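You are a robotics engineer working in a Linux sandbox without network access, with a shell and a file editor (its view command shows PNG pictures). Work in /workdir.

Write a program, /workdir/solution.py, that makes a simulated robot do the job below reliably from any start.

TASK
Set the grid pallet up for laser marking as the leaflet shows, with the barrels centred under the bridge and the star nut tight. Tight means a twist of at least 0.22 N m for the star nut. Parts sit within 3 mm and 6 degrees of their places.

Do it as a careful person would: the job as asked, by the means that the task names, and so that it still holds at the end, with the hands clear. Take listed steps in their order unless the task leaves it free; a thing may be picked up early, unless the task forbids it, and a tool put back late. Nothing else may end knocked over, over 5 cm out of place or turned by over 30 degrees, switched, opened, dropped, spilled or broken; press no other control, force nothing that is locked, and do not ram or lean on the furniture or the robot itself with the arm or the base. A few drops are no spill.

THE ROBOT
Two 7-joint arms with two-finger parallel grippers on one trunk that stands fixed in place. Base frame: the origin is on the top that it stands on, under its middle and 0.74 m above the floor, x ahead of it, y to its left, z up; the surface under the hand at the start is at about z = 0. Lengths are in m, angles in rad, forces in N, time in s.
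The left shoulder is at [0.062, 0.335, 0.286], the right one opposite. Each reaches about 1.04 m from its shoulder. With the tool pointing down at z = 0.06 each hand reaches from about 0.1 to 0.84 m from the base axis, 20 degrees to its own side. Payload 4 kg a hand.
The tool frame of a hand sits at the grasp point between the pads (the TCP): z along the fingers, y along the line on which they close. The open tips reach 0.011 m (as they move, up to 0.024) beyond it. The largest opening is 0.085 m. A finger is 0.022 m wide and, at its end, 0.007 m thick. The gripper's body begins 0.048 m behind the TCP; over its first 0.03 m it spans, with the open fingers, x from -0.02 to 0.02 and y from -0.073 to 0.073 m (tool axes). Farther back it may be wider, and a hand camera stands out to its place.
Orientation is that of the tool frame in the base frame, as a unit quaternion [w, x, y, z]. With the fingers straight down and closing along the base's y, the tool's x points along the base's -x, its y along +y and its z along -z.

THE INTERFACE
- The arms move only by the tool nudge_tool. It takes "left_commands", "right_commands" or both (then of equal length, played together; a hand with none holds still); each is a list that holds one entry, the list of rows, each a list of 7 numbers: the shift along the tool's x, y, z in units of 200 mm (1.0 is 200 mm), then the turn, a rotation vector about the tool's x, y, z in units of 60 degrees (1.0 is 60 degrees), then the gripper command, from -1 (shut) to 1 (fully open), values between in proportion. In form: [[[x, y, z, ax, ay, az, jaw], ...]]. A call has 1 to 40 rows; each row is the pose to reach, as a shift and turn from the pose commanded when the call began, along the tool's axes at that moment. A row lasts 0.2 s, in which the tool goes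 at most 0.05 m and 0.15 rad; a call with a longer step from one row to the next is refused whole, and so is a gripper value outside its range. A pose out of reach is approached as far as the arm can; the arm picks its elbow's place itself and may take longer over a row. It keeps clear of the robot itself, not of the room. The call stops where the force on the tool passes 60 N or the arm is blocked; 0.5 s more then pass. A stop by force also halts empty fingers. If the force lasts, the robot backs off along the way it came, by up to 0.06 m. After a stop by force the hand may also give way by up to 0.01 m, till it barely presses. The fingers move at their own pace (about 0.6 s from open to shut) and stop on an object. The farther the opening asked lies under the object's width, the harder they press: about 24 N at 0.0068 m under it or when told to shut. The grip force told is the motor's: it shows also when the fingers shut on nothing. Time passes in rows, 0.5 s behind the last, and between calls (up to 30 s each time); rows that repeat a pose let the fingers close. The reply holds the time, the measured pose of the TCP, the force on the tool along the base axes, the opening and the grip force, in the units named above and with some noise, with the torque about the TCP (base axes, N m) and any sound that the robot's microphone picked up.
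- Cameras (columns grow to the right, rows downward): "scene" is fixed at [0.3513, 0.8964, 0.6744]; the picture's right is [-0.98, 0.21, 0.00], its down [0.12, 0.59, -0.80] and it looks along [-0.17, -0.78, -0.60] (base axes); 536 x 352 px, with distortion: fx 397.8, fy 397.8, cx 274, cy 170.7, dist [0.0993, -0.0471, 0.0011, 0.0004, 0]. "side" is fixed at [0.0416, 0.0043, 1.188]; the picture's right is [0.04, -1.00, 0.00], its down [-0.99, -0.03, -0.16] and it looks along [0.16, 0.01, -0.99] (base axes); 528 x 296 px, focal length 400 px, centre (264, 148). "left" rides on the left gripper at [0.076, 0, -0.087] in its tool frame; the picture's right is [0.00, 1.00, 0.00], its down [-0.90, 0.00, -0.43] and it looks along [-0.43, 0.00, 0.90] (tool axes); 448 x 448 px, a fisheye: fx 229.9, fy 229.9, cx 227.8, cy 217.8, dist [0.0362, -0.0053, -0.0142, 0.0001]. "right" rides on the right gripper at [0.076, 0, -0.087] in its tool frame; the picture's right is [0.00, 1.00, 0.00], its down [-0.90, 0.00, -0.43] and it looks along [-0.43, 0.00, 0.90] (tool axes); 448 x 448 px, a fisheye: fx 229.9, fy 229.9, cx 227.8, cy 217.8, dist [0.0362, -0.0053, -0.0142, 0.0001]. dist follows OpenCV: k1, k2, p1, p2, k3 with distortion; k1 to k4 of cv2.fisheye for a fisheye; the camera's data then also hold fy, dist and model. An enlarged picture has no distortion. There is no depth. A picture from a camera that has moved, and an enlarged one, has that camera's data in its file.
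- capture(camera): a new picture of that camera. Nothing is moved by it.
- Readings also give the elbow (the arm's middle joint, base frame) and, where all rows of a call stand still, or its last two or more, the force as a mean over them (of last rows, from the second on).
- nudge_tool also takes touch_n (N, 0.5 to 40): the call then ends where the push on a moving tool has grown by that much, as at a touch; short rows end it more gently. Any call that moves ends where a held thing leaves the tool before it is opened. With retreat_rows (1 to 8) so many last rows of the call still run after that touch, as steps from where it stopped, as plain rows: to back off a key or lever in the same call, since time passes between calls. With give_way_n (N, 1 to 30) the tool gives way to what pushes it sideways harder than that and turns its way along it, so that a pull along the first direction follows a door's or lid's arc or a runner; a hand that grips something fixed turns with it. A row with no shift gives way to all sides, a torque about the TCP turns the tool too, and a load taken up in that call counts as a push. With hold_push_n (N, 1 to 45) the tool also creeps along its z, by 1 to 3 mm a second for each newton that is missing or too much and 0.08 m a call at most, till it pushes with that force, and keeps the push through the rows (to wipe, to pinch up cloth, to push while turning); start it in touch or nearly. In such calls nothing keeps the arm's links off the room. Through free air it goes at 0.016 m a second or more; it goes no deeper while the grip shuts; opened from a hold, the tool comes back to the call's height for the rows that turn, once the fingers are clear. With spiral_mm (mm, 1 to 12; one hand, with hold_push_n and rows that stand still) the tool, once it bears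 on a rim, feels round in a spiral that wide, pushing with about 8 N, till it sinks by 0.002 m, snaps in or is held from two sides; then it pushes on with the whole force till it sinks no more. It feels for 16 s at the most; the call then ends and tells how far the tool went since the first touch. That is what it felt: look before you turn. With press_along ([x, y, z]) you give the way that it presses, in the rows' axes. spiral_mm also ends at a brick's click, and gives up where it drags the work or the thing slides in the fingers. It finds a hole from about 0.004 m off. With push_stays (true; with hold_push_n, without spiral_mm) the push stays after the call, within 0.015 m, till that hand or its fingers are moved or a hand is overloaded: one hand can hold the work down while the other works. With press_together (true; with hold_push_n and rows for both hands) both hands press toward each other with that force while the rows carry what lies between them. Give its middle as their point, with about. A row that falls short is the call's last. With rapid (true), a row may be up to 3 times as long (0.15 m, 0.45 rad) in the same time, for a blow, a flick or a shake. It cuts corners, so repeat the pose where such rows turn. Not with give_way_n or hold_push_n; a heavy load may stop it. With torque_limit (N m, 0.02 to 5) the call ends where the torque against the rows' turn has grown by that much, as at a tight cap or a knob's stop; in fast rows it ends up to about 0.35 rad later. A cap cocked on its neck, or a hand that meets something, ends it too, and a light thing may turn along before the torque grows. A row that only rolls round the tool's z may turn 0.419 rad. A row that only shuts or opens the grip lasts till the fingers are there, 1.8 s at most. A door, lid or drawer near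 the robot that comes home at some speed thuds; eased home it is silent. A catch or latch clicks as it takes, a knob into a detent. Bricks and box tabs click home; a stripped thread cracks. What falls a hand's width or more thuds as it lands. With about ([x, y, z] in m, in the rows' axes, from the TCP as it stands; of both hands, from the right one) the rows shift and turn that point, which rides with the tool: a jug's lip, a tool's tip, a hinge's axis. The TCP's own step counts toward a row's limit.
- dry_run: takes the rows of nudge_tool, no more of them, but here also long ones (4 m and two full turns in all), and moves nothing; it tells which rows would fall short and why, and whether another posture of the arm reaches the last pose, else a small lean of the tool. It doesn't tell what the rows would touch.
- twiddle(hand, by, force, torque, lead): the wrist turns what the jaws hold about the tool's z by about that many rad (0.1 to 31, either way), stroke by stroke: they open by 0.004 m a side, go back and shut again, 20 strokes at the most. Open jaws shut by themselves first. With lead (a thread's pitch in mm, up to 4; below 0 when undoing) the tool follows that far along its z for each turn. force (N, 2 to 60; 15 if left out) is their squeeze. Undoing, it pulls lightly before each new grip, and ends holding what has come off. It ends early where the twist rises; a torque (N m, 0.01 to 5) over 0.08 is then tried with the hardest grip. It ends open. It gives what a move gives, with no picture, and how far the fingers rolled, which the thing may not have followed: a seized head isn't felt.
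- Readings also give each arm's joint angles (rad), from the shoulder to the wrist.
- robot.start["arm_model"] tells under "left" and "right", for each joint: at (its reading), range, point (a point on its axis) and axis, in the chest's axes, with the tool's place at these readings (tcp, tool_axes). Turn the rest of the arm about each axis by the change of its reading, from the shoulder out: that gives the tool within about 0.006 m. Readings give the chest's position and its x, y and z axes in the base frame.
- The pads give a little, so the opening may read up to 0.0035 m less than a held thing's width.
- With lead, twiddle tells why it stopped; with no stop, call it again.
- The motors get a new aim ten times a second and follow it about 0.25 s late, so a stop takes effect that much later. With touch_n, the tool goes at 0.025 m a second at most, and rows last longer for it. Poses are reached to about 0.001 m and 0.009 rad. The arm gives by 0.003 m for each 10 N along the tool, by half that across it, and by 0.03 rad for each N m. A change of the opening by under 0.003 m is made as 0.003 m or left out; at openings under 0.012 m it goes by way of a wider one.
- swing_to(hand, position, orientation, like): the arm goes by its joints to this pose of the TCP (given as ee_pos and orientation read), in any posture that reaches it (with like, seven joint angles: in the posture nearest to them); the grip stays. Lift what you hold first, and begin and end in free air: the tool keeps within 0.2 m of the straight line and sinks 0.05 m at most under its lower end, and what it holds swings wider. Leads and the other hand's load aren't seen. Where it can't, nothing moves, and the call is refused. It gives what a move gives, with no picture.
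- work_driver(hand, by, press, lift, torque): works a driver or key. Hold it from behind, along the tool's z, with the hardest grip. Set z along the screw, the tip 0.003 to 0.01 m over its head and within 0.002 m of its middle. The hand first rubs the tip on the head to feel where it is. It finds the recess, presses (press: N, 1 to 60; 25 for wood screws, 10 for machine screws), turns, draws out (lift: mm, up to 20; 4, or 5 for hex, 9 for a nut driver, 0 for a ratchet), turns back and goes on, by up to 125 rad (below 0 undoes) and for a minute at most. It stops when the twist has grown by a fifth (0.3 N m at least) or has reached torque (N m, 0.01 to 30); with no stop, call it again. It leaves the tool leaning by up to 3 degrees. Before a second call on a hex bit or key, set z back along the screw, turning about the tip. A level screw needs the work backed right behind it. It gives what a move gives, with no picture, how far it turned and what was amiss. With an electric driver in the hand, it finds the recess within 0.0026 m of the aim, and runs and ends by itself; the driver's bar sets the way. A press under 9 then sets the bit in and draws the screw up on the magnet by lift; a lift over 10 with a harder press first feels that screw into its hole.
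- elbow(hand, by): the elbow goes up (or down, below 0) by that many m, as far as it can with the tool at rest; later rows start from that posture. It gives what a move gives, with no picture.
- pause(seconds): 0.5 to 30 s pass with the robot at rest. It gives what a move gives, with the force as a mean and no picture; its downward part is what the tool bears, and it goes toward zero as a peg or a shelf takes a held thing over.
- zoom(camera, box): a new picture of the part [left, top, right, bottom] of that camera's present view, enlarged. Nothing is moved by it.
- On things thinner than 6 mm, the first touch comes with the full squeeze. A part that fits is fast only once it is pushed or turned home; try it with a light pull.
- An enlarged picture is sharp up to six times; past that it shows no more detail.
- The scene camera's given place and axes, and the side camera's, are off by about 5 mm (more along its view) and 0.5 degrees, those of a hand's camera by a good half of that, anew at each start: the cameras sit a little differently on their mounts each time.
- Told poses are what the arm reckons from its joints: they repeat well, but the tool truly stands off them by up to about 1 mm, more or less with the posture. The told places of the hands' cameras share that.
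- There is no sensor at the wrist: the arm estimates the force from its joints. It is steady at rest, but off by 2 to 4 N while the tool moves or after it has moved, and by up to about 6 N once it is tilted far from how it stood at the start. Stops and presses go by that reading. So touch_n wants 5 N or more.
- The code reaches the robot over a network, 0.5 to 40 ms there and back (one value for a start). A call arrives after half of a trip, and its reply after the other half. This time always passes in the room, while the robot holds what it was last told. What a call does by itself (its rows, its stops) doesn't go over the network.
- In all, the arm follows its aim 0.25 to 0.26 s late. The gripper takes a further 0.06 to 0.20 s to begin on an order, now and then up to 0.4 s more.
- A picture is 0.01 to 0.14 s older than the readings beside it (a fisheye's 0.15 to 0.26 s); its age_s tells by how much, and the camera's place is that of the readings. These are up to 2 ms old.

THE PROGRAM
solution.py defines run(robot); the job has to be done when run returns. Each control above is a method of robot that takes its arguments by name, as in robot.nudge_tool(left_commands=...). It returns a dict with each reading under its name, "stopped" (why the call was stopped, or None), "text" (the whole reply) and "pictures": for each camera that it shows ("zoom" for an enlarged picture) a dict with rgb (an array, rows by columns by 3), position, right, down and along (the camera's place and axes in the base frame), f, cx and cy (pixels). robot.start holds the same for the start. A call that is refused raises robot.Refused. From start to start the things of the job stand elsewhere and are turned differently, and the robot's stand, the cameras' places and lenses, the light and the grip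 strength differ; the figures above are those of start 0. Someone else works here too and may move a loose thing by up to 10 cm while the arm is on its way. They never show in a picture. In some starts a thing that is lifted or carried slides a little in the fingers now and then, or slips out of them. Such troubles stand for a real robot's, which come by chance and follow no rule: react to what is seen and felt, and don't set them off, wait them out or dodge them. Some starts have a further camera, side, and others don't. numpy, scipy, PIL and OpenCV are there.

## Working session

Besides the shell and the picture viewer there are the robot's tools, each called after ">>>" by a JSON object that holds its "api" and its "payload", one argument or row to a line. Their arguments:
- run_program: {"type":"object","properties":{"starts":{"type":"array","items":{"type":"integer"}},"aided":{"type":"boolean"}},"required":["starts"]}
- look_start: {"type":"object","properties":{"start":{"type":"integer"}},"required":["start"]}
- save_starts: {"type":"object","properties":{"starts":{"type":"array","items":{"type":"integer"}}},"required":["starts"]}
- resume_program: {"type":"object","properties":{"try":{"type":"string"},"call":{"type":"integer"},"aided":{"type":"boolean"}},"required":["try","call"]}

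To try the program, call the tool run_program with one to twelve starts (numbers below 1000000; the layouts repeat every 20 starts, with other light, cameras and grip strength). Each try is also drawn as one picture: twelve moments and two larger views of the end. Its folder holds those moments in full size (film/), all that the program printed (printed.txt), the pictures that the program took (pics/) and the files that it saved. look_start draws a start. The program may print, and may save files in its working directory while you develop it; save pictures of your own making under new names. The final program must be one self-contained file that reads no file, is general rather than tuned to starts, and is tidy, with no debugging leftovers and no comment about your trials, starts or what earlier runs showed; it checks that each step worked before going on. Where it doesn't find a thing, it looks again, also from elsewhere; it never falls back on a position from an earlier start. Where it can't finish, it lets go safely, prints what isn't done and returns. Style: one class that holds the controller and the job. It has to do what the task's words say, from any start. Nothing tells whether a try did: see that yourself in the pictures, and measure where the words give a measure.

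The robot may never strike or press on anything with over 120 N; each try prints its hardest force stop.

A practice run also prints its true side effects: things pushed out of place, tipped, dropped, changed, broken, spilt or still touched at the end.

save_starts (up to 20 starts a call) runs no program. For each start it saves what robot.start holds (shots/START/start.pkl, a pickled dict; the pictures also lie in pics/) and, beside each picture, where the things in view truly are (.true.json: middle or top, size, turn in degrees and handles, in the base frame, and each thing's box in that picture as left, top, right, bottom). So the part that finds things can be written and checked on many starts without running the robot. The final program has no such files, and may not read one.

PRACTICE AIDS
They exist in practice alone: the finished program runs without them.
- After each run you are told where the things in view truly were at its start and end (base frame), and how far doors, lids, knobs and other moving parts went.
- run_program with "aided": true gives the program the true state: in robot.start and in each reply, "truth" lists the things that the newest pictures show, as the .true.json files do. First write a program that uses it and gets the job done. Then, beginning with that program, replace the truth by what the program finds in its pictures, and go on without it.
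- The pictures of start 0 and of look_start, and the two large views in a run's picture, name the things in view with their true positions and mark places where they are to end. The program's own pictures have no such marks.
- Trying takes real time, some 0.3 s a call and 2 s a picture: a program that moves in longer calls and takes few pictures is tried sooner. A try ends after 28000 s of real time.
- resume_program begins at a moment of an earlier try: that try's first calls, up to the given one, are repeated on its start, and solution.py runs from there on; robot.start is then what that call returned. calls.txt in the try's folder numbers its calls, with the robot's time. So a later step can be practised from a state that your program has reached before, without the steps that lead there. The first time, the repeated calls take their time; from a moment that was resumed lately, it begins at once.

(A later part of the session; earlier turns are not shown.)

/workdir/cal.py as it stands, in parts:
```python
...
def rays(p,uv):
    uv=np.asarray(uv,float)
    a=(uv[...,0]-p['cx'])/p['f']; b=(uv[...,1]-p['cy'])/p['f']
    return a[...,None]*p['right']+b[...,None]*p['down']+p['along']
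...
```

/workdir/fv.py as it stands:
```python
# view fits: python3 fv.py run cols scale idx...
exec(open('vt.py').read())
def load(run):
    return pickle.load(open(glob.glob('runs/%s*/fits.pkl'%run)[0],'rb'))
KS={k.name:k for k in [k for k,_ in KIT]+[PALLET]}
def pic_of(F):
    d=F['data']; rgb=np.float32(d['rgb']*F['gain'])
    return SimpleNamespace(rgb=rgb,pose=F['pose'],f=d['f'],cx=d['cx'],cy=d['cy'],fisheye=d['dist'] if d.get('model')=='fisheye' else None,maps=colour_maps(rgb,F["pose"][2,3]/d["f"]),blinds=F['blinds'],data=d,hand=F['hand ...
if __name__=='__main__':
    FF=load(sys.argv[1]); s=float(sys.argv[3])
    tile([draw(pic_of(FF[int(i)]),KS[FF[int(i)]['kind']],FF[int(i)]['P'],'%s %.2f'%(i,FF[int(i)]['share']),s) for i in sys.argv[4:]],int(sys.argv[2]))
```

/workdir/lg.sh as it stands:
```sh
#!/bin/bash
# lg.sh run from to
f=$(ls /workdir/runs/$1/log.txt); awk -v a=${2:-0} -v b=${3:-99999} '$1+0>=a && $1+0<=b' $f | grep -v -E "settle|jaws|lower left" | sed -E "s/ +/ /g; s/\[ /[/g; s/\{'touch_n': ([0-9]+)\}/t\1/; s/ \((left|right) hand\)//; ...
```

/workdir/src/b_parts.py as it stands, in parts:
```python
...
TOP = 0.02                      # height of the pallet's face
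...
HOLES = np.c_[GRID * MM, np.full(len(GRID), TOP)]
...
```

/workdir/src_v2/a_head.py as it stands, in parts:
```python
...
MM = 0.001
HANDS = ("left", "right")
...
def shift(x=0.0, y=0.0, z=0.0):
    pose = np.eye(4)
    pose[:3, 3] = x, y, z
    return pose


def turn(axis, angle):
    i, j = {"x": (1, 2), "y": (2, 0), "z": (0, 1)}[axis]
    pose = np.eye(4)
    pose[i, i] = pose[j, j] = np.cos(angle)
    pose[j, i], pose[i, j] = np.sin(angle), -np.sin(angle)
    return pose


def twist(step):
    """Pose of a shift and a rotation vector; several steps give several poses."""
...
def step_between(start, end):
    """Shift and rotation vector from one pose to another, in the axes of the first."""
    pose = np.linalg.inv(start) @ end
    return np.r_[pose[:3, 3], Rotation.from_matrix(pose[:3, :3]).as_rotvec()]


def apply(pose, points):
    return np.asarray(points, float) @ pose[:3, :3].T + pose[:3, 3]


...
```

>>> {"api": "run_program", "payload": {
  "starts": [46,47,49,50],
  "aided": true
}}

```text
start 46: the program ran to its end; ended at 754 s after 365 calls; force stops 0; side effects: none; picture: runs/018_start46/film.png
truly, at the start (base frame, m): locating pin middle [0.091, 0.254, 0.015], turned 105.0 degrees; locating pin middle [0.186, 0.164, 0.015], turned -37.0 degrees; locating pin middle [0.343, 0.235, 0.015], turned 97.0 degrees; locating pin middle [0.263, 0.138, 0.015], turned -44.0 degrees; sensor barrel middle [0.29, -0.297, 0.018], turned -90.0 degrees; sensor barrel middle [0.29, -0.349, 0.018], turned -90.0 degrees; plate nest middle [0.2, 0.501, 0.013], turned -142.0 degrees; vee block middle [0.445, 0.262, 0.014], turned -120.0 degrees; blank tag middle [0.29, -0.203, 0.016], turned -90.0 degrees; clamp bridge middle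 [0.457, -0.204, 0.01], turned 76.0 degrees; star nut middle [0.389, -0.38, 0.013], turned -62.0 degrees; leaflet middle [0.614, 0.02, 0.133], turned -90.0 degrees
truly, at the end (base frame, m): locating pin middle [0.31, 0.11, 0.023], turned -131.0 degrees; locating pin middle [0.39, -0.05, 0.023], turned -27.0 degrees; locating pin middle [0.39, 0.07, 0.023], turned -164.0 degrees; sensor barrel middle [0.39, 0.04, 0.052], turned -90.0 degrees; sensor barrel middle [0.391, -0.02, 0.052], turned -90.0 degrees; plate nest middle [0.311, 0.07, 0.033], turned 90.0 degrees; vee block middle [0.39, 0.01, 0.034], turned 90.0 degrees; blank tag middle [0.31, 0.071, 0.044], turned -90.0 degrees; clamp bridge middle [0.389, 0.01, 0.061], turned 89.0 degrees; star nut middle [0.39, 0.01, 0.083], turned -20.0 degrees

start 47: the program ran to its end; ended at 897 s after 472 calls; force stops 0; side effects: none; picture: runs/018_start47/film.png
truly, at the start (base frame, m): locating pin middle [0.309, 0.173, 0.015], turned 19.0 degrees; locating pin middle [0.137, 0.354, 0.015], turned 156.0 degrees; locating pin middle [0.334, 0.264, 0.015], turned 72.0 degrees; locating pin middle [0.259, 0.153, 0.015], turned -112.0 degrees; sensor barrel middle [0.29, -0.347, 0.018], turned -90.0 degrees; sensor barrel middle [0.29, -0.399, 0.018], turned -90.0 degrees; plate nest middle [0.39, 0.321, 0.013], turned 88.0 degrees; vee block middle [0.555, 0.308, 0.014], turned -80.0 degrees; blank tag middle [0.29, -0.253, 0.016], turned -90.0 degrees; clamp bridge middle [0.454, -0.431, 0.01], turned -13.0 degrees; star nut middle [0.179, -0.264, 0.013], turned 17.0 degrees; leaflet middle [0.583, -0.064, 0.133], turned -102.0 degrees
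truly, at the end (base frame, m): locating pin middle [0.39, 0.02, 0.023], turned 120.0 degrees; locating pin middle [0.31, 0.06, 0.023], turned -79.0 degrees; locating pin middle [0.39, -0.1, 0.023], turned 83.0 degrees; locating pin middle [0.31, -0.02, 0.023], turned -146.0 degrees; sensor barrel middle [0.39, -0.01, 0.052], turned -90.0 degrees; sensor barrel middle [0.391, -0.07, 0.052], turned -90.0 degrees; plate nest middle [0.31, 0.02, 0.033], turned -90.0 degrees; vee block middle [0.39, -0.04, 0.034], turned 90.0 degrees; blank tag middle [0.31, 0.02, 0.044], turned -90.0 degrees; clamp bridge middle [0.39, -0.04, 0.061], turned 90.0 degrees; star nut middle [0.39, -0.04, 0.083], turned 165.0 degrees

start 49: the program ran to its end; ended at 624 s after 247 calls; force stops 0; side effects: none; picture: runs/018_start49/film.png
truly, at the start (base frame, m): locating pin middle [0.14, 0.352, 0.015], turned -58.0 degrees; locating pin middle [0.224, 0.116, 0.015], turned 49.0 degrees; locating pin middle [0.219, 0.231, 0.015], turned -36.0 degrees; locating pin middle [0.101, 0.197, 0.015], turned -116.0 degrees; sensor barrel middle [0.29, -0.347, 0.018], turned -90.0 degrees; sensor barrel middle [0.29, -0.399, 0.018], turned -90.0 degrees; plate nest middle [0.354, 0.217, 0.013], turned -71.0 degrees; vee block middle [0.391, 0.396, 0.014], turned -145.0 degrees; blank tag middle [0.29, -0.253, 0.016], turned -90.0 degrees; clamp bridge middle [0.349, -0.149, 0.011], turned -2.0 degrees; star nut middle [0.151, -0.138, 0.013], turned -136.0 degrees; leaflet middle [0.569, 0.066, 0.133], turned -92.0 degrees
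truly, at the end (base frame, m): locating pin middle [0.14, 0.352, 0.015], turned -58.0 degrees; locating pin middle [0.224, 0.116, 0.015], turned 49.0 degrees; locating pin middle [0.219, 0.231, 0.015], turned -36.0 degrees; locating pin middle [0.101, 0.197, 0.015], turned -116.0 degrees; sensor barrel middle [0.29, -0.347, 0.018], turned -90.0 degrees; sensor barrel middle [0.29, -0.399, 0.018], turned -90.0 degrees; plate nest middle [0.354, 0.217, 0.013], turned -71.0 degrees; vee block middle [0.391, 0.396, 0.014], turned -145.0 degrees; blank tag middle [0.29, -0.253, 0.016], turned -90.0 degrees; clamp bridge middle [0.349, -0.149, 0.011], turned -2.0 degrees; star nut middle [0.151, -0.138, 0.013], turned -136.0 degrees
Not done: the locating pin lies where the fingers cannot get at it. Still to be set up: locating pin, locating pin, locating pin, locating pin, vee block, plate nest, blank tag, sensor barrel, sensor barrel, clamp bridge, star nut.

start 50: the program ran to its end; ended at 934 s after 464 calls; force stops 0; side effects: none; picture: runs/018_start50/film.png
truly, at the start (base frame, m): locating pin middle [0.464, 0.339, 0.015], turned 174.0 degrees; locating pin middle [0.507, 0.491, 0.015], turned -166.0 degrees; locating pin middle [0.455, 0.292, 0.015], turned -143.0 degrees; locating pin middle [0.546, 0.37, 0.015], turned 121.0 degrees; sensor barrel middle [0.29, -0.247, 0.018], turned -90.0 degrees; sensor barrel middle [0.29, -0.299, 0.018], turned -90.0 degrees; plate nest middle [0.309, 0.33, 0.013], turned -104.0 degrees; vee block middle [0.339, 0.553, 0.014], turned 73.0 degrees; blank tag middle [0.293, -0.162, 0.016], turned -87.0 degrees; clamp bridge middle [0.15, -0.074, 0.01], turned -35.0 degrees; star nut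 middle [0.162, -0.282, 0.013], turned -32.0 degrees; leaflet middle [0.61, 0.037, 0.133], turned -86.0 degrees
truly, at the end (base frame, m): locating pin middle [0.39, 0.0, 0.023], turned 164.0 degrees; locating pin middle [0.31, 0.16, 0.023], turned -177.0 degrees; locating pin middle [0.39, 0.12, 0.023], turned 41.0 degrees; sensor barrel middle [0.39, 0.09, 0.052], turned -90.0 degrees; sensor barrel middle [0.39, 0.03, 0.052], turned -90.0 degrees; plate nest middle [0.31, 0.12, 0.033], turned -90.0 degrees; vee block middle [0.39, 0.06, 0.034], turned 90.0 degrees; blank tag middle [0.31, 0.12, 0.044], turned -90.0 degrees; clamp bridge middle [0.39, 0.059, 0.061], turned 90.0 degrees; star nut middle [0.39, 0.06, 0.083], turned 167.0 degrees
```

```bash
cd /workdir; python3 sm.py 018; ./lg.sh 018_start49 0 2000 170 | grep -v "pallet share" | head -50
```

```text
018_start46 put 11 t 746.0 SPIRAL@495 TRAVEL:True@543 
018_start47 put 11 t 889.8 TRAVEL:False@227 low:#26let.00 SPIRAL@244 LOST:nes@319 loc.69 SPIRAL@687 
018_start49 put 0 t 611.4 low:#8ng.03 LOST:pin@120 loc.35 loc.31 loc.00 loc.19 loc.14 DET@265 low:#14ng.06 DET@288 LOST:pin@308 loc.22 loc.36 loc.26 loc.22 loc.00 low:#20ng.13 DET@412 low:#21ng.00 DET@435 LOST:pin@448 loc.00 loc.19 low:#24ng.06 loc.00 low:#26ng.09 loc.27 loc.00 Not done: the locating pin lies where the fingers cannot get at it. Still to be set up: locating pin, locating pin, locating pin, locating pin, vee block, plate nest, blank tag, sensor barrel, sensor barrel, clamp bridge, star nut.
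018_start50 put 11 t 926.1 SPIRAL@138 SPIRAL@210 SPIRAL@273 LOST:bar@426 loc.11 loc.28 loc.17 loc.00 loc.57 TRAVEL:True@653 DET@680 
 101.6 parts bl[393 395 14] ne[359 217 13] ta[289 -254 15] nu[153 -136 12] ba[291 -398 18] ba[289 -346 18] br[349 -146 9] pi[499 -146 15] pi[225 115 15] pi[223 231 15] pi
 101.6 plan locating pin FINAL cost 4.7 right lean 0.70>0.70 w 12 open 24 grip [4.4 -10.7 43.4] q7 0.6 -0.4 cpu 3.7
 120.9 fit#8 ng pin share 0.03 step [3.6 8.9 -0. 0. 0. -0. ] [502.6 -138.1 15. ] yaw -11.3 tilt 0.0| true [224. 116. 15.] yaw 49.0 tilt 0
 120.9 LOST locating pin at [499. -147. 15.]
 135.5 SEEK#0 locating pin truth [([140, 352, 15], -58.0, 0), ([224, 116, 15], 49.0, 0), ([219, 231, 15], -36.0, 0), ([101, 197, 15], -116.0, 0)]
 149.6 locate#9 ng pin at [489. -151. 15.] share 0.35 [515.2 -143.1 13.6] yaw -28.4 tilt 54.7| true [224. 116. 15.] yaw 49.0 tilt 0
 179.2 locate#10 ng pin at [321. -315. 35.] share 0.31 [302.9 -342.1 32. ] yaw 91.4 tilt 91.0| true [224. 116. 15.] yaw 49.0 tilt 0
 207.2 locate#11 ng pin at [667. -125. 55.] share 0.00 [679. -92.4 25.6] yaw -69.6 tilt 0.0| true [224. 116. 15.] yaw 49.0 tilt 0
 234.6 locate#12 ng pin at [451. 25. 55.] share 0.19 [479.3 24.8 42.3] yaw 63.2 tilt 27.0| true [224. 116. 15.] yaw 49.0 tilt 0
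 265.5 locate#13 ng pin at [469. -145. 55.] share 0.14 [466.6 -120. 47.2] yaw 111.3 tilt 28.7| true [224. 116. 15.] yaw 49.0 tilt 0
 265.5 sought pi[515 -143 13]T1t bl[393 395 14] ne[359 217 13] ta[28
 265.5 plan locating pin DETOUR [520. -199.] cost 26.1 right lean 0.87>0.07 w 12 open 18 grip [0.7 -0.7 52. ] q7 0.6 1.3 cpu 13.2
 288.3 fit#14 ng pin share 0.06 step [-5.9 -7.5 -0. 0.1 0.1 -331.3] [509.3 -150.6 13.6] yaw -47.4 tilt 54.7| true [224. 116. 15.] yaw 49.0 tilt 0
 288.3 plan locating pin DETOUR [520. -199.] cost 25.9 right lean 0.87>0.07 w 12 open 18 grip [0.7 -0.7 52. ] q7 0.6 1.3 cpu 13.2
 303.3 nudge t8 -> [529.1 -166.7 38.5] F [0.3, -0.1, 1.4] w 17.7 
 308.6 LOST locating pin at [515.2 -143.1 13.6]
 325.0 SEEK#1 locating pin truth [([140, 352, 15], -58.0, 0), ([224, 116, 15], 49.0, 0), ([219, 231, 15], -36.0, 0), ([101, 197, 15], -116.0, 0)]
 339.2 locate#15 ng pin at [637.2 -161.1 15. ] share 0.22 [591.4 -151. 24.1] yaw 142.7 tilt 2.9| true [224. 116. 15.] yaw 49.0 tilt 0
 357.0 locate#16 ng pin at [499.2 -151.1 15. ] share 0.36 [492.2 -126.1 31.2] yaw -49.0 tilt 93.0| true [224. 116. 15.] yaw 49.0 tilt 0
 375.0 locate#17 ng pin at [613.2 -161.1 15. ] share 0.26 [565.3 -146.9 11. ] yaw -67.4 tilt 34.3| true [224. 116. 15.] yaw 49.0 tilt 0
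 393.4 locate#18 ng pin at [341.2 -135.1 35. ] share 0.22 [392.4 -148.4 5.8] yaw 66.9 tilt 2.7| true [224. 116. 15.] yaw 49.0 tilt 0
 412.6 locate#19 ng pin at [389.2 14.9 26. ] share 0.00 [377.7 19.1 -0.5] yaw 118.2 tilt 90.1| true [224. 116. 15.] yaw 49.0 tilt 0
 412.6 fit#20 ng pin x3 share 0.13 step [0.1 -0.7 0.5 1.3 1.6 0.2] [389.5 18.7 23.5] yaw 0.0 tilt 0.1| true [224. 116. 15.] yaw 49.0 tilt 0
 412.6 sought pi[492 -126 31]T1 bl[393 395 14] ne[359 217 13] ta[289
 412.6 plan locating pin DETOUR [200. -39.] cost 20.2 left lean -0.87>0.70 w 12 open 32 grip [-18.9 0. 44.8] q7 -2.2 -0.3 cpu 4.4
 435.3 fit#21 ng pin share 0.00 step [8. 7.4 0. -0. -0. 300. ] [500.2 -118.7 31.2] yaw 167.6 tilt 90.0| true [224. 116. 15.] yaw 49.0 tilt 0
 435.3 plan locating pin DETOUR [200. -39.] cost 19.8 left lean -0.87>0.70 w 12 open 32 grip [-18.9 0. 44.8] q7 -2.2 -0.3 cpu 4.3
 442.2 nudge t8 -> row 8: TOUCH [469.2 -145.9 52.4] F [-0.4, -2.1, 2.4] w 32.5 
 448.5 LOST locating pin at [492.2 -126.1 31.2]
 471.9 SEEK#2 locating pin truth [([140, 352, 15], -58.0, 0), ([224, 116, 15], 49.0, 0), ([219, 231, 15], -36.0, 0), ([101, 197, 15], -116.0, 0)]
 498.0 locate#22 ng pin at [666.2 -40.1 55. ] share 0.00 [657.5 -38.9 15. ] yaw 25.2 tilt 0.1| true [224. 116. 15.] yaw 49.0 tilt 0
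 526.1 locate#23 ng pin at [390.2 -32.1 26. ] share 0.19 [391.6 -41.3 70.5] yaw -50.6 tilt 14.3| true [224. 116. 15.] yaw 49.0 tilt 0
 526.1 fit#24 ng pin x3 share 0.06 step [0.3 -0.3 -0. 2.6 1.8 -0.1] [389.8 -20.9 23. ] yaw -0.0 tilt 0.2| true [224. 116. 15.] yaw 49.0 tilt 0
 553.4 locate#25 ng pin at [346.2 49.9 35. ] share 0.00 [334.7 54.1 -0.5] yaw 118.2 tilt 90.1| true [224. 116. 15.] yaw 49.0 tilt 0
 553.4 fit#26 ng pin x3 share 0.09 step [-0.4 -0.4 0.1 1.8 -1.3 -0.1] [351.1 59.3 23.1] yaw -0.0 tilt 0.1| true [224. 116. 15.] yaw 49.0 tilt 0
 581.9 locate#27 ng pin at [666.2 -64.1 55. ] share 0.27 [647.5 -61.5 9.5] yaw 112.0 tilt 88.6| true [224. 116. 15.] yaw 49.0 tilt 0
 611.4 locate#28 ng pin at [666.2 -98.1 55. ] share 0.00 [657.5 -96.9 15. ] yaw 25.2 tilt 0.1| true [224. 116. 15.] yaw 49.0 tilt 0
 611.4 sought pi[647 -61 9]T1 bl[393 395 14] ne[359 217 13] ta[289 -2
```

```bash
cd /workdir && ./lg.sh 018_start50 100 300 175 | grep -v "pallet share"; echo; ./lg.sh 018_start50 415 560 175 | grep -E "LOST|SEEK|locate|fit"; grep -h TRAVEL runs/018_*/log.txt
```

```text
 103.3 parts bl[339 554 14] ne[311 328 13] ta[291 -161 15] nu[161 -279 12] ba[289 -295 18] ba[289 -243 18] br[149 -73 9] pi[547 370 15] pi[465 340 15] pi[457 292 15] pi[507 49
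 103.3 plan locating pin FINAL cost 0.5 left lean -0.00>-0.00 w 12 open 32 grip [0. 0. 42.] q7 -0.5 0.2 cpu 0.5
 112.8 fit#8 ng pin share 0.57 step [-1.2 -1.6 0. -0.2 0.5 0. ] [545.8 368.4 15. ] yaw -11.2 tilt 0.0| true [546. 370. 15.] yaw 121.0 tilt 0
 112.8 plan locating pin FINAL cost 0.3 left lean -0.00>-0.00 w 12 open 32 grip [-0. -0. 42.] q7 -0.5 0.2 cpu 0.5
 115.4 nudge t8 -> [546.5 368.7 41.8] F [-0.5, 1.4, 0.3] w 32.0 
 119.8 fit#9 ng pin share 0.57 step [-0.2 -2. 0. 0.2 0.3 0. ] [546.4 366.6 15. ] yaw -11.2 tilt 0.0| true [546. 369. 15.] yaw 120.0 tilt 2
 126.2 fit#10 ng pin share 0.57 step [0.3 0.6 -0.4 0.2 3.5 0.1] [391.2 118.7 53.4] yaw -89.8 tilt 0.0| true [393. 119. 54.] yaw 42.0 tilt 1
 136.7 nudge t6 -> row 6: TOUCH [391.3 119.9 61.6] F [-1.3, 1.2, 2.7] w 11.9 
 138.6 nudge_tool [389.7 120.9 49.5] F [-1.7, 0.1, 3.1] w 11.9 stopped in row 2: it sank and bears again, or is held from two [('he first touch', [-0.0019, 0.001, -0.0119])]
 143.4 nudge t6 -> row 3: TOUCH [389.5 120.9 49.5] F [-1.8, 0.2, 2.8] w 11.9 
 149.0 fit#12 ng pin share 0.83 step [-0.1 0.2 0. 0.1 0.1 0. ] [389.7 119.3 25. ] yaw -90.1 tilt 0.0| true [390. 120. 23.] yaw 41.0 tilt 0
 149.0 PUT locating pin tries 2
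 149.0 plan locating pin FINAL cost 0.4 left lean -0.00>-0.00 w 12 open 32 grip [-0. 0. 42.] q7 0.6 0.0 cpu 0.5
 153.5 fit#13 ng pin share 0.65 step [-2.1 -1.3 -0. 0.3 0.4 -0. ] [462.9 338.7 15. ] yaw -11.3 tilt 0.0| true [464. 339. 15.] yaw 174.0 tilt 0
 153.5 plan locating pin FINAL cost 0.3 left lean -0.00>-0.00 w 12 open 32 grip [-0. 0. 42.] q7 0.6 0.0 cpu 0.5
 156.6 nudge t8 -> [463.5 338.4 42.7] F [-0.7, 0.6, 2.2] w 32.3 
 161.1 fit#14 ng pin share 0.54 step [-0.8 -1.5 0. -0.5 -0.9 -0.1] [461.6 337.8 14.9] yaw -11.3 tilt 0.5| true [463. 338. 15.] yaw 175.0 tilt 2
 167.9 fit#15 ng pin share 0.58 step [0.1 0.3 1.1 -0.5 -16.1 -0.1] [390.8 -0.8 53.3] yaw -22.6 tilt 0.6| true [392. -1. 54.] yaw 164.0 tilt 1
 176.3 nudge t6 -> row 13: TOUCH [391.2 -0.6 50.2] F [0.0, 1.1, 1.0] w 11.9 
 183.7 fit#17 ng pin share 0.78 step [-0.1 -0.5 0.1 0.3 -0. -0. ] [389.5 -1.2 24.8] yaw -22.6 tilt 0.0| true [390. 0. 23.] yaw 164.0 tilt 0
 183.7 PUT locating pin tries 2
 183.7 plan locating pin FINAL cost 0.5 left lean -0.00>-0.00 w 12 open 32 grip [0. 0. 42.] q7 0.9 0.0 cpu 0.4
 188.5 fit#18 ng pin share 0.64 step [-2.6 -0.7 0. 0.4 -0. -0. ] [454.4 291.3 15. ] yaw -11.3 tilt 0.0| true [455. 292. 15.] yaw -143.0 tilt 0
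 188.5 plan locating pin FINAL cost 0.3 left lean -0.00>-0.00 w 12 open 32 grip [-0. 0. 42.] q7 0.9 0.0 cpu 0.4
 191.7 nudge t8 -> [455.2 291.3 42.3] F [-0.5, -0.4, 1.5] w 31.7 
 196.0 fit#19 ng pin share 0.52 step [-0.4 -0.7 0. 0. -0.1 0.1] [453.7 291.4 14.9] yaw -11.2 tilt 0.5| true [455. 292. 15.] yaw -143.0 tilt 1
 202.0 fit#20 ng pin share 0.61 step [0.6 0.5 1.1 0.4 -7.5 0.1] [311.7 79.5 56.8] yaw 0.2 tilt 0.3| true [313. 80. 56.] yaw -132.0 tilt 0
 208.0 nudge t6 -> row 7: TOUCH [310.5 79.5 60.3] F [1.4, 1.9, 0.1] w 11.9 
 210.0 nudge_tool [309.2 80.1 50. ] F [1.0, 0.8, 1.6] w 11.9 stopped in row 2: it sank and bears again, or is held from two [('he first touch', [-0.0011, 0.0005, 0.0001])]
 218.8 nudge t6 -> row 3: TOUCH [309.3 80. 50. ] F [0.5, 0.9, 1.4] w 11.9 
 224.4 fit#22 ng pin share 0.82 step [0. -0.1 0. 0.3 -0.1 -0. ] [309.9 78.9 25.2] yaw 0.0 tilt 0.0| true [310. 80. 23.] yaw -131.0 tilt 0
 224.4 plan locating pin FINAL cost 0.5 left lean -0.00>-0.00 w 12 open 32 grip [-0. 0. 42.] q7 -0.0 0.0 cpu 0.5
 227.3 fit#23 ng pin share 0.82 step [-0. -0.1 0. 0.3 -0.1 -0. ] [309.9 78.8 25.2] yaw 0.0 tilt 0.0| true [310. 80. 23.] yaw -131.0 tilt 0
 227.3 plan locating pin FINAL cost 0.5 left lean -0.00>-0.00 w 12 open 32 grip [-0. 0. 42.] q7 -0.0 0.0 cpu 0.5
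 230.5 nudge t8 -> [309.9 79.1 52.2] F [0.1, 0.7, 1.7] w 32.3 
 235.0 fit#24 ng pin share 0.52 step [0.3 -1.1 -0. -0.3 -0.2 0.1] [309.7 77.6 25.7] yaw 0.0 tilt 0.1| true [310. 80. 23.] yaw -131.0 tilt 2
 238.5 fit#25 ng pin share 0.55 step [-0. 0.1 -0.3 0.1 -9.8 0.1] [309.9 80.7 54.5] yaw 0.0 tilt 0.6| true [310. 83. 52.] yaw -131.0 tilt 2
 242.4 nudge t6 -> row 11: TOUCH [310.9 79.5 52.6] F [-1.6, -0.6, 3.1] w 11.9 
 249.8 fit#27 ng pin share 0.81 step [-0.4 0.3 0. 0.1 0.2 0. ] [309.6 79.3 24.9] yaw 0.0 tilt 0.0| true [310. 80. 23.] yaw -130.0 tilt 0
 249.8 PUT locating pin tries 3
 249.8 plan locating pin FINAL cost 0.8 left lean -0.00>-0.00 w 12 open 32 grip [-0. 0. 42.] q7 0.9 0.2 cpu 0.9
 256.0 fit#28 ng pin share 0.62 step [-0.3 -2.1 0. 0.2 0.1 -0. ] [506.7 489.9 15. ] yaw -11.3 tilt 0.0| true [507. 491. 15.] yaw -166.0 tilt 0
 256.0 plan locating pin FINAL cost 0.6 left lean -0.00>-0.00 w 12 open 32 grip [-0. 0. 42.] q7 0.9 0.2 cpu 0.4
 258.4 nudge t8 -> [506.4 490.1 42.3] F [-1.7, 1.3, 1.4] w 32.3 
 262.6 fit#29 ng pin share 0.55 step [-1. -1.4 0. 0.3 0.2 0. ] [505. 489.2 15. ] yaw -11.2 tilt 0.0| true [507. 490. 15.] yaw -166.0 tilt 2
 269.6 fit#30 ng pin share 0.56 step [0.4 0.5 -0.4 -0. 3.8 0.1] [311.7 159. 54.2] yaw -22.6 tilt 0.4| true [314. 159. 55.] yaw -178.0 tilt 1
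 272.1 nudge t6 -> row 6: TOUCH [310.9 158.9 62. ] F [0.4, 1.8, 2.6] w 11.9 
 273.9 nudge_tool [309. 161. 50.] F [-0.4, 0.3, 1.7] w 11.9 stopped in row 2: it sank and bears again, or is held from two [('he first touch', [-0.002, 0.0021, -0.0119])]
 280.2 nudge t6 -> row 3: TOUCH [309. 161. 50.] F [-0.7, 0.3, 1.8] w 11.9 
 286.2 fit#32 ng pin share 0.84 step [-0.2 0.4 0. 0. 0.1 -0. ] [309.8 159.1 24.9] yaw -22.5 tilt 0.0| true [310. 160. 23.] yaw -177.0 tilt 0
 286.2 PUT locating pin tries 2
 286.2 plan vee block FINAL cost 1.3 left lean -0.00>-0.00 w 40 open 60 grip [0. 0. 30.2] q7 2.6 0.9 cpu 0.2
 291.6 fit#33 block share 0.84 step [-0.8 -1.8 0. 0.4 -0.1 31.2] [338.2 552.2 14. ] yaw 73.2 tilt 0.0| true [339. 553. 14.] yaw 73.0 tilt 0
 291.6 plan vee block FINAL cost 1.0 left lean -0.00>-0.00 w 40 open 60 grip [0. -0. 30.2] q7 2.5 0.9 cpu 0.1
 293.4 nudge t8 -> [338.7 552.9 31. ] F [-1.4, 1.2, 3.1] w 60.4 
 298.5 fit#34 block share 0.80 step [-0.3 -0.2 0. 0. -0.1 -0.4] [338.3 552. 13.9] yaw 73.1 tilt 0.1| true [339. 553. 14.] yaw 73.0 tilt 0

 416.8 fit#48 barrel share 0.70 step [1.1 -2.8 0. 0. -0.4 -121.3] [290.1 -298.8 18. ] yaw -0.0 tilt 0.0| true [290. -299. 18.] yaw -90.0 tilt 90
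 426.5 LOST sensor barrel at [290.1 -298.8 18. ]
 439.7 SEEK#0 sensor barrel truth [([290, -247, 18], -90.0, 90), ([290, -299, 18], -90.0, 90)]
 462.6 locate#49 barrel at [410.1 -474.8 35. ] share 0.11 [399.3 -532.2 18.5] yaw 58.7 tilt 27.3| true [290. -299. 18.] yaw -90.0 tilt 90
 481.3 locate#50 barrel at [326.1 -240.8 35. ] share 0.28 [288.1 -241.2 33.1] yaw -2.1 tilt 21.0| true [290. -247. 18.] yaw -90.0 tilt 90
 507.5 locate#51 barrel at [174.1 -136.8 35. ] share 0.17 [171.9 -97.1 32.5] yaw 26.1 tilt 117.6| true [290. -247. 18.] yaw -90.0 tilt 90
 536.3 locate#52 barrel at [310.1 -130.8 35. ] share 0.00 [301.2 -136.2 -15. ] yaw -81.7 tilt 0.8| true [290. -247. 18.] yaw -90.0 tilt 90
 543.5   TRAVEL right True [-0.9 -1.7 -0.2  0.7  2.2 -4.1] elbow off 0.20
 227.2   TRAVEL right False [  170.1   246.8  -112.1 -1191.1     1.9 -1753.2] elbow off 0.16
 653.5   TRAVEL left True [-1.5  0.6  0.8  0.5  1.9 -4.7] elbow off 0.21
```

```bash
cd /workdir && ./lg.sh 018_start47 195 262 175;  ./lg.sh 018_start47 660 710 175; echo; ./lg.sh 018_start46 470 510 175
```

```text
 195.6 fit#20 ng pin share 0.61 step [0.3 0.5 1.1 0.4 -4.6 0.1] [309.7 -19.1 55.2] yaw -45.2 tilt 0.1| true [310. -20. 54.] yaw -146.0 tilt 1
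 196.8 fit#21 pallet share 0.95 step [0. -0.4 0.8 0.3 -0.3 -0.6] 
 203.0 nudge t6 -> row 12: TOUCH [310. -19.5 50.3] F [-0.1, 1.1, 3.9] w 11.6 
 210.4 fit#22 ng pin share 0.70 step [-0.6 0.4 0. 0. 0.1 -0. ] [308.8 -19.2 23.8] yaw -45.0 tilt 0.0| true [310. -20. 23.] yaw -146.0 tilt 0
 210.4 PUT locating pin tries 2
 210.4 plan locating pin FINAL cost 3.2 right lean 0.60>0.60 w 12 open 32 grip [10.2 0. 44. ] q7 1.2 -0.5 cpu 1.5
 217.1 fit#23 ng pin share 0.73 step [-0.6 0.5 0.1 0.1 -0.3 0. ] [135.4 354.5 15.1] yaw -11.2 tilt 0.0| true [137. 354. 15.] yaw 156.0 tilt 0
 217.1 plan locating pin FINAL cost 2.9 right lean 0.60>0.60 w 12 open 32 grip [10.2 0. 44. ] q7 1.2 -0.5 cpu 1.3
 220.2 nudge t8 -> [145.4 352.8 43.9] F [-0.7, 1.2, 2.8] w 31.6 
 224.4 fit#24 ng pin share 0.49 step [1.1 0.1 0. -1.2 -0.1 0. ] [136.4 354.5 15.9] yaw -11.2 tilt 0.1| true [137. 354. 15.] yaw 156.0 tilt 2
 227.2 TRAVEL right False [170.1 246.8 -112.1 -1191.1 1.9 -1753.2] elbow off 0.16
 228.2 fit#25 ng pin share 0.49 step [-0. 0.2 -1.1 -0.9 2.7 0.1] [134.2 346.1 56.2] yaw -8.9 tilt 0.1| true [135. 345. 55.] yaw 158.0 tilt 2
 229.4 fit#26 pallet share 0.00 step [0. 0. 0. 0. 0. 0.] 
 242.3 nudge t6 -> row 6: TOUCH [306.7 69.4 64.6] F [0.1, 0.7, 4.6] w 12.0 
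 244.1 nudge_tool [304.8 72.2 53.9] F [-1.6, -0.2, 5.3] w 12.0 stopped in row 2: it sank and bears again, or is held from two [('he first touch', [-0.0022, 0.0026, -0.0106])]
 256.3 nudge t6 -> row 4: TOUCH [304.9 72.2 53.9] F [-1.5, 0.0, 4.8] w 12.0 
 662.6 fit#78 ar nut share 0.89 step [-3.2 -4.4 0.1 0.1 -0.1 -53.2] [176.8 -264.4 12.6] yaw 17.0 tilt 0.0| true [179. -264. 13.] yaw 17.0 tilt 0
 662.6 plan star nut FINAL cost 0.1 left lean -0.00>0.00 w 34 open 54 grip [0. 0. 31.8] q7 -1.7 0.7 cpu 0.0
 665.2 nudge t8 -> [177.5 -264.2 31.4] F [2.2, 1.0, 3.1] w 54.5 
 670.0 fit#79 ar nut share 0.59 step [-0.5 -0.8 0.1 -0.9 0.6 -6.9] [176.6 -265.4 12.7] yaw 16.6 tilt 0.1| true [179. -265. 13.] yaw 17.0 tilt 1
 676.6 fit#80 ar nut share 0.59 step [0.9 0.9 -0. -0.5 9.3 -1.1] [388.8 -41.7 118.3] yaw -90.3 tilt 0.7| true [390. -42. 118.] yaw -90.0 tilt 1
 678.0 fit#81 pallet share 0.92 step [0. 0.3 0.9 0.2 0. -0.1] 
 685.5 nudge t6 -> row 6: TOUCH [388.7 -40.1 116.4] F [0.2, 0.9, 0.9] w 34.4 
 687.3 nudge_tool [389.3 -39.4 109.9] F [1.4, -1.2, 2.7] w 34.4 stopped in row 2: it sank and bears again, or is held from two [('he first touch', [0.0002, 0.0002, -0.0003])]
 693.9 nudge t6 -> row 3: TOUCH [389.3 -39.4 109.9] F [1.5, -1.7, 2.2] w 34.4 
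 695.0 seat z 104.2
 695.0 twiddle [389.3 -40. 107.1] F [2.0, -1.5, 1.6] w 51.2 [('fingers rolled', 15.359)]

 474.4 fit#58 nk tag x3 share 0.93 step [-0.4 0.6 -0.6 1.1 7.1 0.2] [310.1 71.1 44.7] yaw -90.0 tilt 0.4| true [310. 71. 44.] yaw -90.0 tilt 0
 474.4 fit#59 barrel x3 share 0.62 step [1.7 -0.6 1.2 -0.8 -4.7 1. ] [390.5 -21.1 54.4] yaw -0.2 tilt 0.3| true [390. -21. 53.] yaw -90.0 tilt 90
 474.4 fit#60 barrel x3 share 0.71 step [-0.6 -0.2 -0.9 -0.9 -8. -8.9] [390.2 39.3 54.3] yaw -0.3 tilt 0.4| true [390. 39. 53.] yaw -90.0 tilt 90
 474.4 plan clamp bridge FINAL cost 0.6 left lean -0.00>-0.00 w 20 open 40 grip [-0. 0. 30.8] q7 0.8 0.8 cpu 0.1
 479.1 fit#61 bridge share 0.77 step [0.1 -0.7 0.2 0.7 -0.1 -59.2] [458.1 -203.7 9.7] yaw 76.6 tilt 0.0| true [457. -204. 10.] yaw 76.0 tilt 0
 479.1 plan clamp bridge FINAL cost 0.4 left lean -0.00>-0.00 w 20 open 40 grip [0. 0. 30.8] q7 0.9 0.8 cpu 0.1
 481.2 nudge t8 -> [458.3 -203.6 31.4] F [1.0, -0.6, -2.0] w 40.5 
 485.6 fit#62 bridge share 0.64 step [-1.9 0.8 0. -0. 0.5 1.3] [459.2 -202. 9.6] yaw 76.7 tilt 0.1| true [458. -204. 10.] yaw 77.0 tilt 0
 491.3 fit#63 bridge share 0.72 step [1.2 -0.3 -0.6 -0.1 17.2 -3. ] [390.1 9.3 104.3] yaw 89.9 tilt 0.9| true [389. 8. 104.] yaw 90.0 tilt 0
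 492.6 fit#64 pallet share 0.77 step [-0.5 -0.2 1.7 0.1 0.1 1.3] 
 493.7 nudge t6 -> row 6: TOUCH [390.1 9.7 108. ] F [-1.2, 1.3, -0.5] w 20.1 
 495.5 nudge_tool [389.3 10.9 83.2] F [4.2, -1.7, 6.7] w 20.1 [('he first touch', [-0.0012, 0.0011, -0.0007])]
```

```bash
cd /workdir && awk '$1>=405 && $1<=427' runs/018_start50/log.txt | cut -c1-200; head -12 runs/018_start50/log.txt | cut -c1-150; python3 fv.py 018_start50 4 0.6 8 9 10 12 13 14 15 48
```

```text
 405.1    lower left 8.5
 406.3    jaws 62.0 -> 62.0 N 0.1
 409.6    fit#47 nk tag  share 0.95 step [ 0.3  0.3 -0.1 -0.5  0.   1.9] [309.8 119.7  44.9] yaw -90.0 tilt 0.0| true [310. 120.  44.] yaw -90.0 tilt 0
 409.6 PUT blank tag tries 2
 409.6   plan sensor barrel FINAL cost 2.7 left lean -0.00>0.00 w 18 open 38 grip [-26.    0.   25.9] q7 1.8 -0.7 cpu 2.1
 416.8    fit#48 barrel  share 0.70 step [   1.1   -2.8    0.     0.    -0.4 -121.3] [ 290.1 -298.8   18. ] yaw -0.0 tilt 0.0| true [ 290. -299.   18.] yaw -90.0 tilt 90
 416.8   plan sensor barrel FINAL cost 2.3 left lean -0.00>-0.00 w 18 open 38 grip [-26.    0.   25.9] q7 1.9 -0.7 cpu 1.8
 420.6    settle [ 0.2 -0.  -0.3  6.  -2.   2.5]
 420.6    nudge {'touch_n': 8} ->  [ 264.  -299.    43.8] F [-0.3, 1.4, 1.1] w 38.0 
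 422.3    lower left -0.1
 423.8    jaws 0.0 -> 0.0 N 28.7
 425.6    jaws 38.0 -> 38.0 N 0.0
 426.5 LOST sensor barrel at [ 290.1 -298.8   18. ]
  56.1    fit#0 pallet  share 0.82 step [-3.1  0.7 -1.2 -3.2 -2.8 26.1] 
  60.4    fit#1 pallet  share 0.80 step [-3.  -0.5 -1.2  3.  -1.9 27.1] 
  68.3    fit#2 pallet  share 0.85 step [-0.9  1.  -1.  -0.2  0.3 25.5] 
  72.4    fit#3 pallet  share 0.84 step [-0.5  0.1 -1.3  2.2  0.7 26. ] 
  87.1    fit#4 pallet  share 0.73 step [ 0.8 -0.1 -8.1 -7.7 10.1 24.4] 
  91.2    fit#5 pallet  share 0.71 step [ 0.3  0.9 -7.9 -6.4 11.8 17.4] 
  99.2    fit#6 pallet  share 0.69 step [-2.  -1.7 -8.6  7.4 -3.6 26.9] 
 103.3    fit#7 pallet  share 0.70 step [ -2.8  -0.6  -8.8   6.8 -11.5  27. ] 
 103.3 parts bl[339 554  14] ne[311 328  13] ta[ 291 -161   15] nu[ 161 -279   12] ba[ 289 -295   18] ba[ 289 -243   18] br[149 -73   9] pi[547 370  1
 103.3   plan locating pin FINAL cost 0.5 left lean -0.00>-0.00 w 12 open 32 grip [ 0.  0. 42.] q7 -0.5 0.2 cpu 0.5
 112.8    fit#8 ng pin  share 0.57 step [-1.2 -1.6  0.  -0.2  0.5  0. ] [545.8 368.4  15. ] yaw -11.2 tilt 0.0| true [546. 370.  15.] yaw 121.0 tilt 0
 112.8   plan locating pin FINAL cost 0.3 left lean -0.00>-0.00 w 12 open 32 grip [-0. -0. 42.] q7 -0.5 0.2 cpu 0.5
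```

View /workdir/m.png

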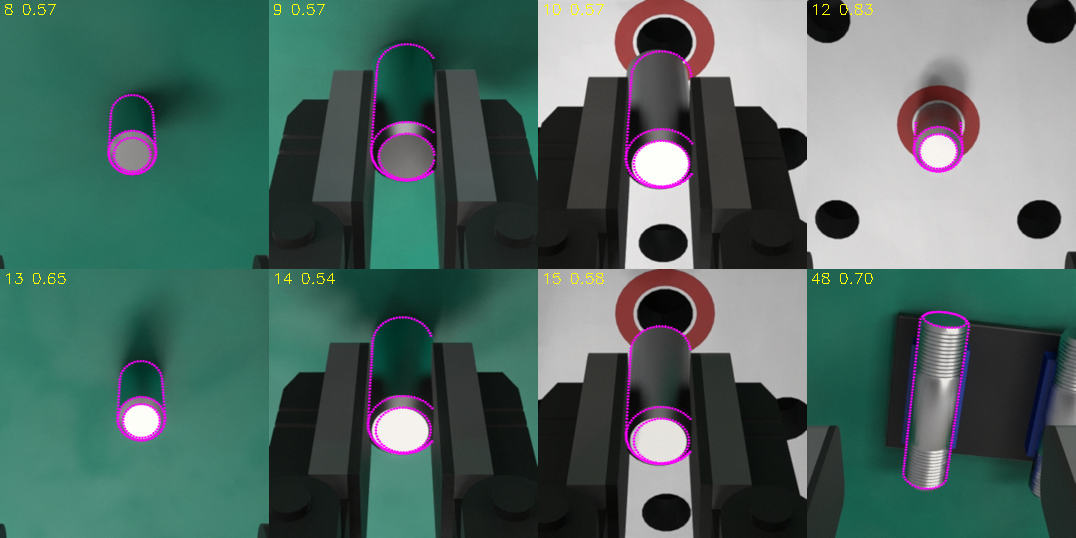

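```bash
cd /workdir && cat > er.py <<'E'
exec(open('fv.py').read().split("if __name__")[0])
for f in sorted(sum([glob.glob('runs/%s*/fits.pkl'%a) for a in sys.argv[1:]],[])):
    FF=pickle.load(open(f,'rb'))
    for h in HANDS:
        R={'hover':[],'grip':[],'lift':[],'truey':[]}
        for F in FF:
            if F['hand']!=h or 'span' not in F or len(F.get('all',[0]))>1 or F['share']<.45 or F['kind']=='pallet' or not F['truth']: continue
            k=KS[F['kind']]; m=apply(F['P'],k.middle); tr=[t['centre'] for t in F['truth'] if t['name']==k.name]
            if not tr: continue
            c=np.array(min(tr,key=lambda c:np.linalg.norm(m-c))); T=F['data']['tool']; e=(m-c)@T[:3,:3]*1e3
            key='hover' if F['trust'][0]==.02 else 'grip' if F['trust'][0]==.003 else 'lift'
            R[key].append(e)
            if key=='lift': R['truey'].append((c-T[:3,3])@T[:3,:3]*1e3)
        if len(R['lift'])>1: print(f.split('/')[1],h[0],len(R['lift']),' '.join('%s %s'%(k,np.mean(v,0)[:2].round(1)) for k,v in R.items() if k!='truey'),'true y in hand',np.array(R['truey'])[:,1].round(1))
E
python3 er.py 016 018
```

```text
016_start2 l 2 hover [-0.   0.4] grip [0.1 0.3] lift [-0.2  0.6] true y in hand [-0.4 -0. ]
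016_start2 r 8 hover [-0.   0.5] grip [-0.2  0.3] lift [0.  0.7] true y in hand [-0.1 -0.3 -0.5 -0.1  0.1  0.2 -0.7  0.1]
016_start4 l 4 hover [-0.2  0.1] grip [-0.2  0.4] lift [-0.1 -0. ] true y in hand [-0.6  0.1  0.   0.1]
016_start4 r 7 hover [-0.7  0.9] grip [-0.7  1.5] lift [-0.6  1.5] true y in hand [-0.3  0.2 -0.2 -0.2  0.1  0.2 -0.1]
016_start6 r 2 hover [0.3 1.6] grip [0.4 1.3] lift [-0.2  2.1] true y in hand [ 0.2 -0.5]
016_start7 r 3 hover [-0.2 -0.1] grip [-1.   0.4] lift [ 0.7 -0.8] true y in hand [-0.7 -0.4 -0.2]
016_start8 l 8 hover [-0.   0.4] grip [-0.5  0.6] lift [0.2 0.5] true y in hand [-0.2 -0.   0.5  0.   0.1 -0.   0.   0.2]
016_start8 r 2 hover [-0.6  0.2] grip [-0.5  0.8] lift [-0.2 -0.5] true y in hand [0.1 0.1]
016_start9 r 4 hover [-1.  -0.7] grip [-2.   0.4] lift [ 0.6 -1.4] true y in hand [0.9 1.2 2.  0.7]
018_start46 l 5 hover [ 0.3 -0.5] grip [ 0.1 -0.7] lift [ 0.3 -0.6] true y in hand [ 0.6 -0.1 -0.   0.7  0.7]
018_start46 r 7 hover [-1.  -0.2] grip [-1.3  0.3] lift [-1.1 -0.6] true y in hand [-0.1  0.  -0.2 -0.5  0.5  0.2  0.4]
018_start47 l 3 hover [-0.5  0.5] grip [-1.4  0.3] lift [-0.2  1.3] true y in hand [-1.4 -0.3 -1.3]
018_start47 r 11 hover [-0.1 -0.5] grip [-0.7 -0.3] lift [ 0.1 -0.7] true y in hand [ 0.1  0.7  0.4  0.9  0.2  0.5  0.6 -0.5 -0.2 -0.1  0. ]
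018_start50 l 12 hover [0.1 0.7] grip [0.1 1.1] lift [-0.1  0.9] true y in hand [-0.3  0.6 -0.4 -0.6 -0.4 -0.1 -0.2  0.3  0.1 -0.1  0.6  0.5]
```

```bash
cd /workdir && cat > er2.py <<'E'
exec(open('fv.py').read().split("if __name__")[0])
np.set_printoptions(precision=1,suppress=True)
for run,h in [a.split(':') for a in sys.argv[1:]]:
    FF=[F for F in load(run) if F['hand']==h]
    V=FF[:4]
    for F in V+FF[4:7]:
        d=F['data']; T=np.eye(4); T[:3]=np.c_[d['right'],d['down'],d['along'],d['position']]; C=np.linalg.inv(d['tool'])@T
        if F is V[0] or F is FF[5]: print('  told cam',C[:3,3]*1e3,C[:3,2].round(3).tolist(),'f %.0f c %.0f %.0f'%(d['f'],d['cx'],d['cy']),'corr',step_between(T,F['pose'])*1e3)
    pts=[]
    for F in FF[4:]:
        if 'span' in F and F['trust'][0]==.003 and F['share']>.45:
            k=KS[F['kind']]; pts.append(apply(np.linalg.inv(F['pose']),apply(F['P'],k.middle)))
    C0=C
    for w in (0,3):
        def misses(g):
            grid=apply(shift(*g[6:8])@turn('z',g[8]),HOLES); r=[g[:3]/.004,g[3:6]/.006,w*apply(C0@twist(g[:6]),pts)[:,1].mean(keepdims=True)/MM*3]
            for F in V:
                cam=F['pose']@twist(g[:6]); rays=apply(np.linalg.inv(F['pose'])@F['P'],HOLES)@cam[:3,:3].T
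                r.append((cam[:3,3]+rays*(TOP-cam[2,3])/rays[:,2:]-grid)[:,:2].ravel()/MM)
            return np.concatenate(r)
        s=least_squares(misses,np.r_[np.zeros(6),V[0]['P'][:2,3],0],x_scale=MM); R=s.fun[7:].reshape(4,-1,2)
        print(run,h,w,s.x*1e3,'rms %.2f'%R.std(),'means',R.mean(1).round(1).tolist(),'y in hand',apply(C0@twist(s.x[:6]),pts)[:,1]*1e3)
E
python3 er2.py 018_start50:left 016_start4:right 016_start6:right 018_start47:right 018_start46:right
```

```text
  told cam [ 76.7  -0.8 -86.3] [-0.43, 0.002, 0.903] f 349 c 226 399 corr [ 0. -0.  0. -0. -0.  0.]
  told cam [ 76.1   0.9 -86.5] [-0.43, -0.0, 0.903] f 1301 c 228 10 corr [ 0.9  2.2 -8.4 -0.1 -0.2  0.2]
018_start50 left 0 [  0.9   2.2  -8.4  -0.1  -0.2   0.2 370.1  99.6  -2.9] rms 0.32 means [[-0.0, 0.0], [0.1, -0.1], [0.2, 0.1], [-0.2, -0.1]] y in hand [ 1.2  1.1  1.1  1.   1.2  0.6 -0.1  0.9  0.8  0.8  0.8  0.8]
018_start50 left 3 [  0.5   2.1  -8.4  -0.1  -1.8   9.3 370.1  99.7 -12. ] rms 0.34 means [[-0.1, 0.1], [0.3, -0.1], [-0.0, 0.1], [-0.2, -0.1]] y in hand [ 0.4  0.4  0.3  0.3  0.4 -0.2 -0.9  0.4 -0.1 -0.   0.  -0. ]
  told cam [ 76.9  -0.2 -88.1] [-0.432, 0.002, 0.902] f 379 c 209 407 corr [-0.  0.  0. -0.  0. -0.]
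  told cam [ 77.3   0.3 -87.9] [-0.432, 0.001, 0.902] f 1305 c 210 28 corr [ 0.8  0.4  6.1  2.8 -2.4 -1.3]
016_start4 right 0 [   0.8    0.4    6.1    2.8   -2.4   -1.3  369.7 -100.6    0.6] rms 0.15 means [[0.0, 0.1], [0.0, -0.1], [-0.1, -0.0], [0.1, 0.0]] y in hand [1.6 1.1 1.7 1.4 1.4 1.6 1.5]
016_start4 right 3 [   0.1    0.5    6.2    3.1   -4.6   13.6  369.7 -100.6  -14.1] rms 0.24 means [[-0.1, 0.0], [0.2, 0.2], [-0.3, -0.3], [0.2, 0.0]] y in hand [ 0.3 -0.1  0.4  0.1 -0.2  0.1  0.2]
  told cam [ 77.3   0.1 -88.9] [-0.429, -0.001, 0.903] f 361 c 206 406 corr [ 0.  0.  0.  0. -0.  0.]
  told cam [ 77.4  -0.4 -88.9] [-0.43, 0.0, 0.903] f 1307 c 211 39 corr [ 0.1  1.1  1.4 -3.2  1.   0.5]
016_start6 right 0 [  0.1   1.1   1.4  -3.2   1.    0.5 371.4  48.6  -2. ] rms 0.08 means [[-0.0, -0.0], [0.0, 0.0], [0.0, 0.0], [-0.0, -0.0]] y in hand [1.5 1.9 2.1]
016_start6 right 3 [ -0.9   1.2   1.4  -2.9  -1.3  19.  371.4  48.6 -20.2] rms 0.24 means [[-0.1, -0.1], [0.2, 0.4], [-0.1, -0.4], [0.1, 0.1]] y in hand [-0.2  0.2  0.4]
  told cam [ 75.3   0.3 -88.3] [-0.43, -0.001, 0.903] f 360 c 210 400 corr [-0. -0.  0.  0.  0. -0.]
  told cam [ 75.2   0.2 -87.8] [-0.431, -0.001, 0.902] f 1305 c 228 21 corr [ 0.6 -0.1 -5.1  1.4 -6.6 -3.4]
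018_start47 right 0 [  0.6  -0.1  -5.1   1.4  -6.6  -3.4 369.5   0.8  -0.3] rms 0.14 means [[-0.0, 0.0], [0.0, -0.0], [-0.1, -0.1], [0.1, 0.1]] y in hand [-0.8 -1.1 -0.6 -0.4 -1.  -0.2 -0.6 -0.9 -0.9 -0.8 -0.8]
018_start47 right 3 [  1.   -0.2  -5.1   1.3  -5.6 -10.9 369.4   0.8   7. ] rms 0.15 means [[0.0, 0.1], [-0.0, -0.1], [-0.0, 0.0], [0.0, 0.0]] y in hand [-0.1 -0.4  0.1  0.2 -0.3  0.6  0.2 -0.2 -0.3 -0.2 -0.2]
  told cam [ 75.8   0.7 -88. ] [-0.43, -0.001, 0.903] f 361 c 214 395 corr [ 0.  0.  0. -0. -0.  0.]
  told cam [ 76.1   0.8 -88.3] [-0.43, -0.001, 0.903] f 1303 c 235 22 corr [ 3.6  1.2  5.5 -0.2  3.4  1.3]
018_start46 right 0 [  3.6   1.2   5.5  -0.2   3.4   1.3 369.   50.2  -1.3] rms 0.10 means [[0.1, -0.1], [-0.1, 0.1], [-0.1, 0.1], [0.1, -0.1]] y in hand [ 0.  -0.4 -0.3 -0.6 -0.1 -0.5 -0.2]
018_start46 right 3 [  3.8   1.2   5.5  -0.2   3.7  -1.6 369.   50.2   1.5] rms 0.10 means [[0.1, -0.1], [-0.1, 0.0], [-0.1, 0.1], [0.1, -0.1]] y in hand [ 0.3 -0.1 -0.1 -0.3  0.1 -0.1  0.1]
```

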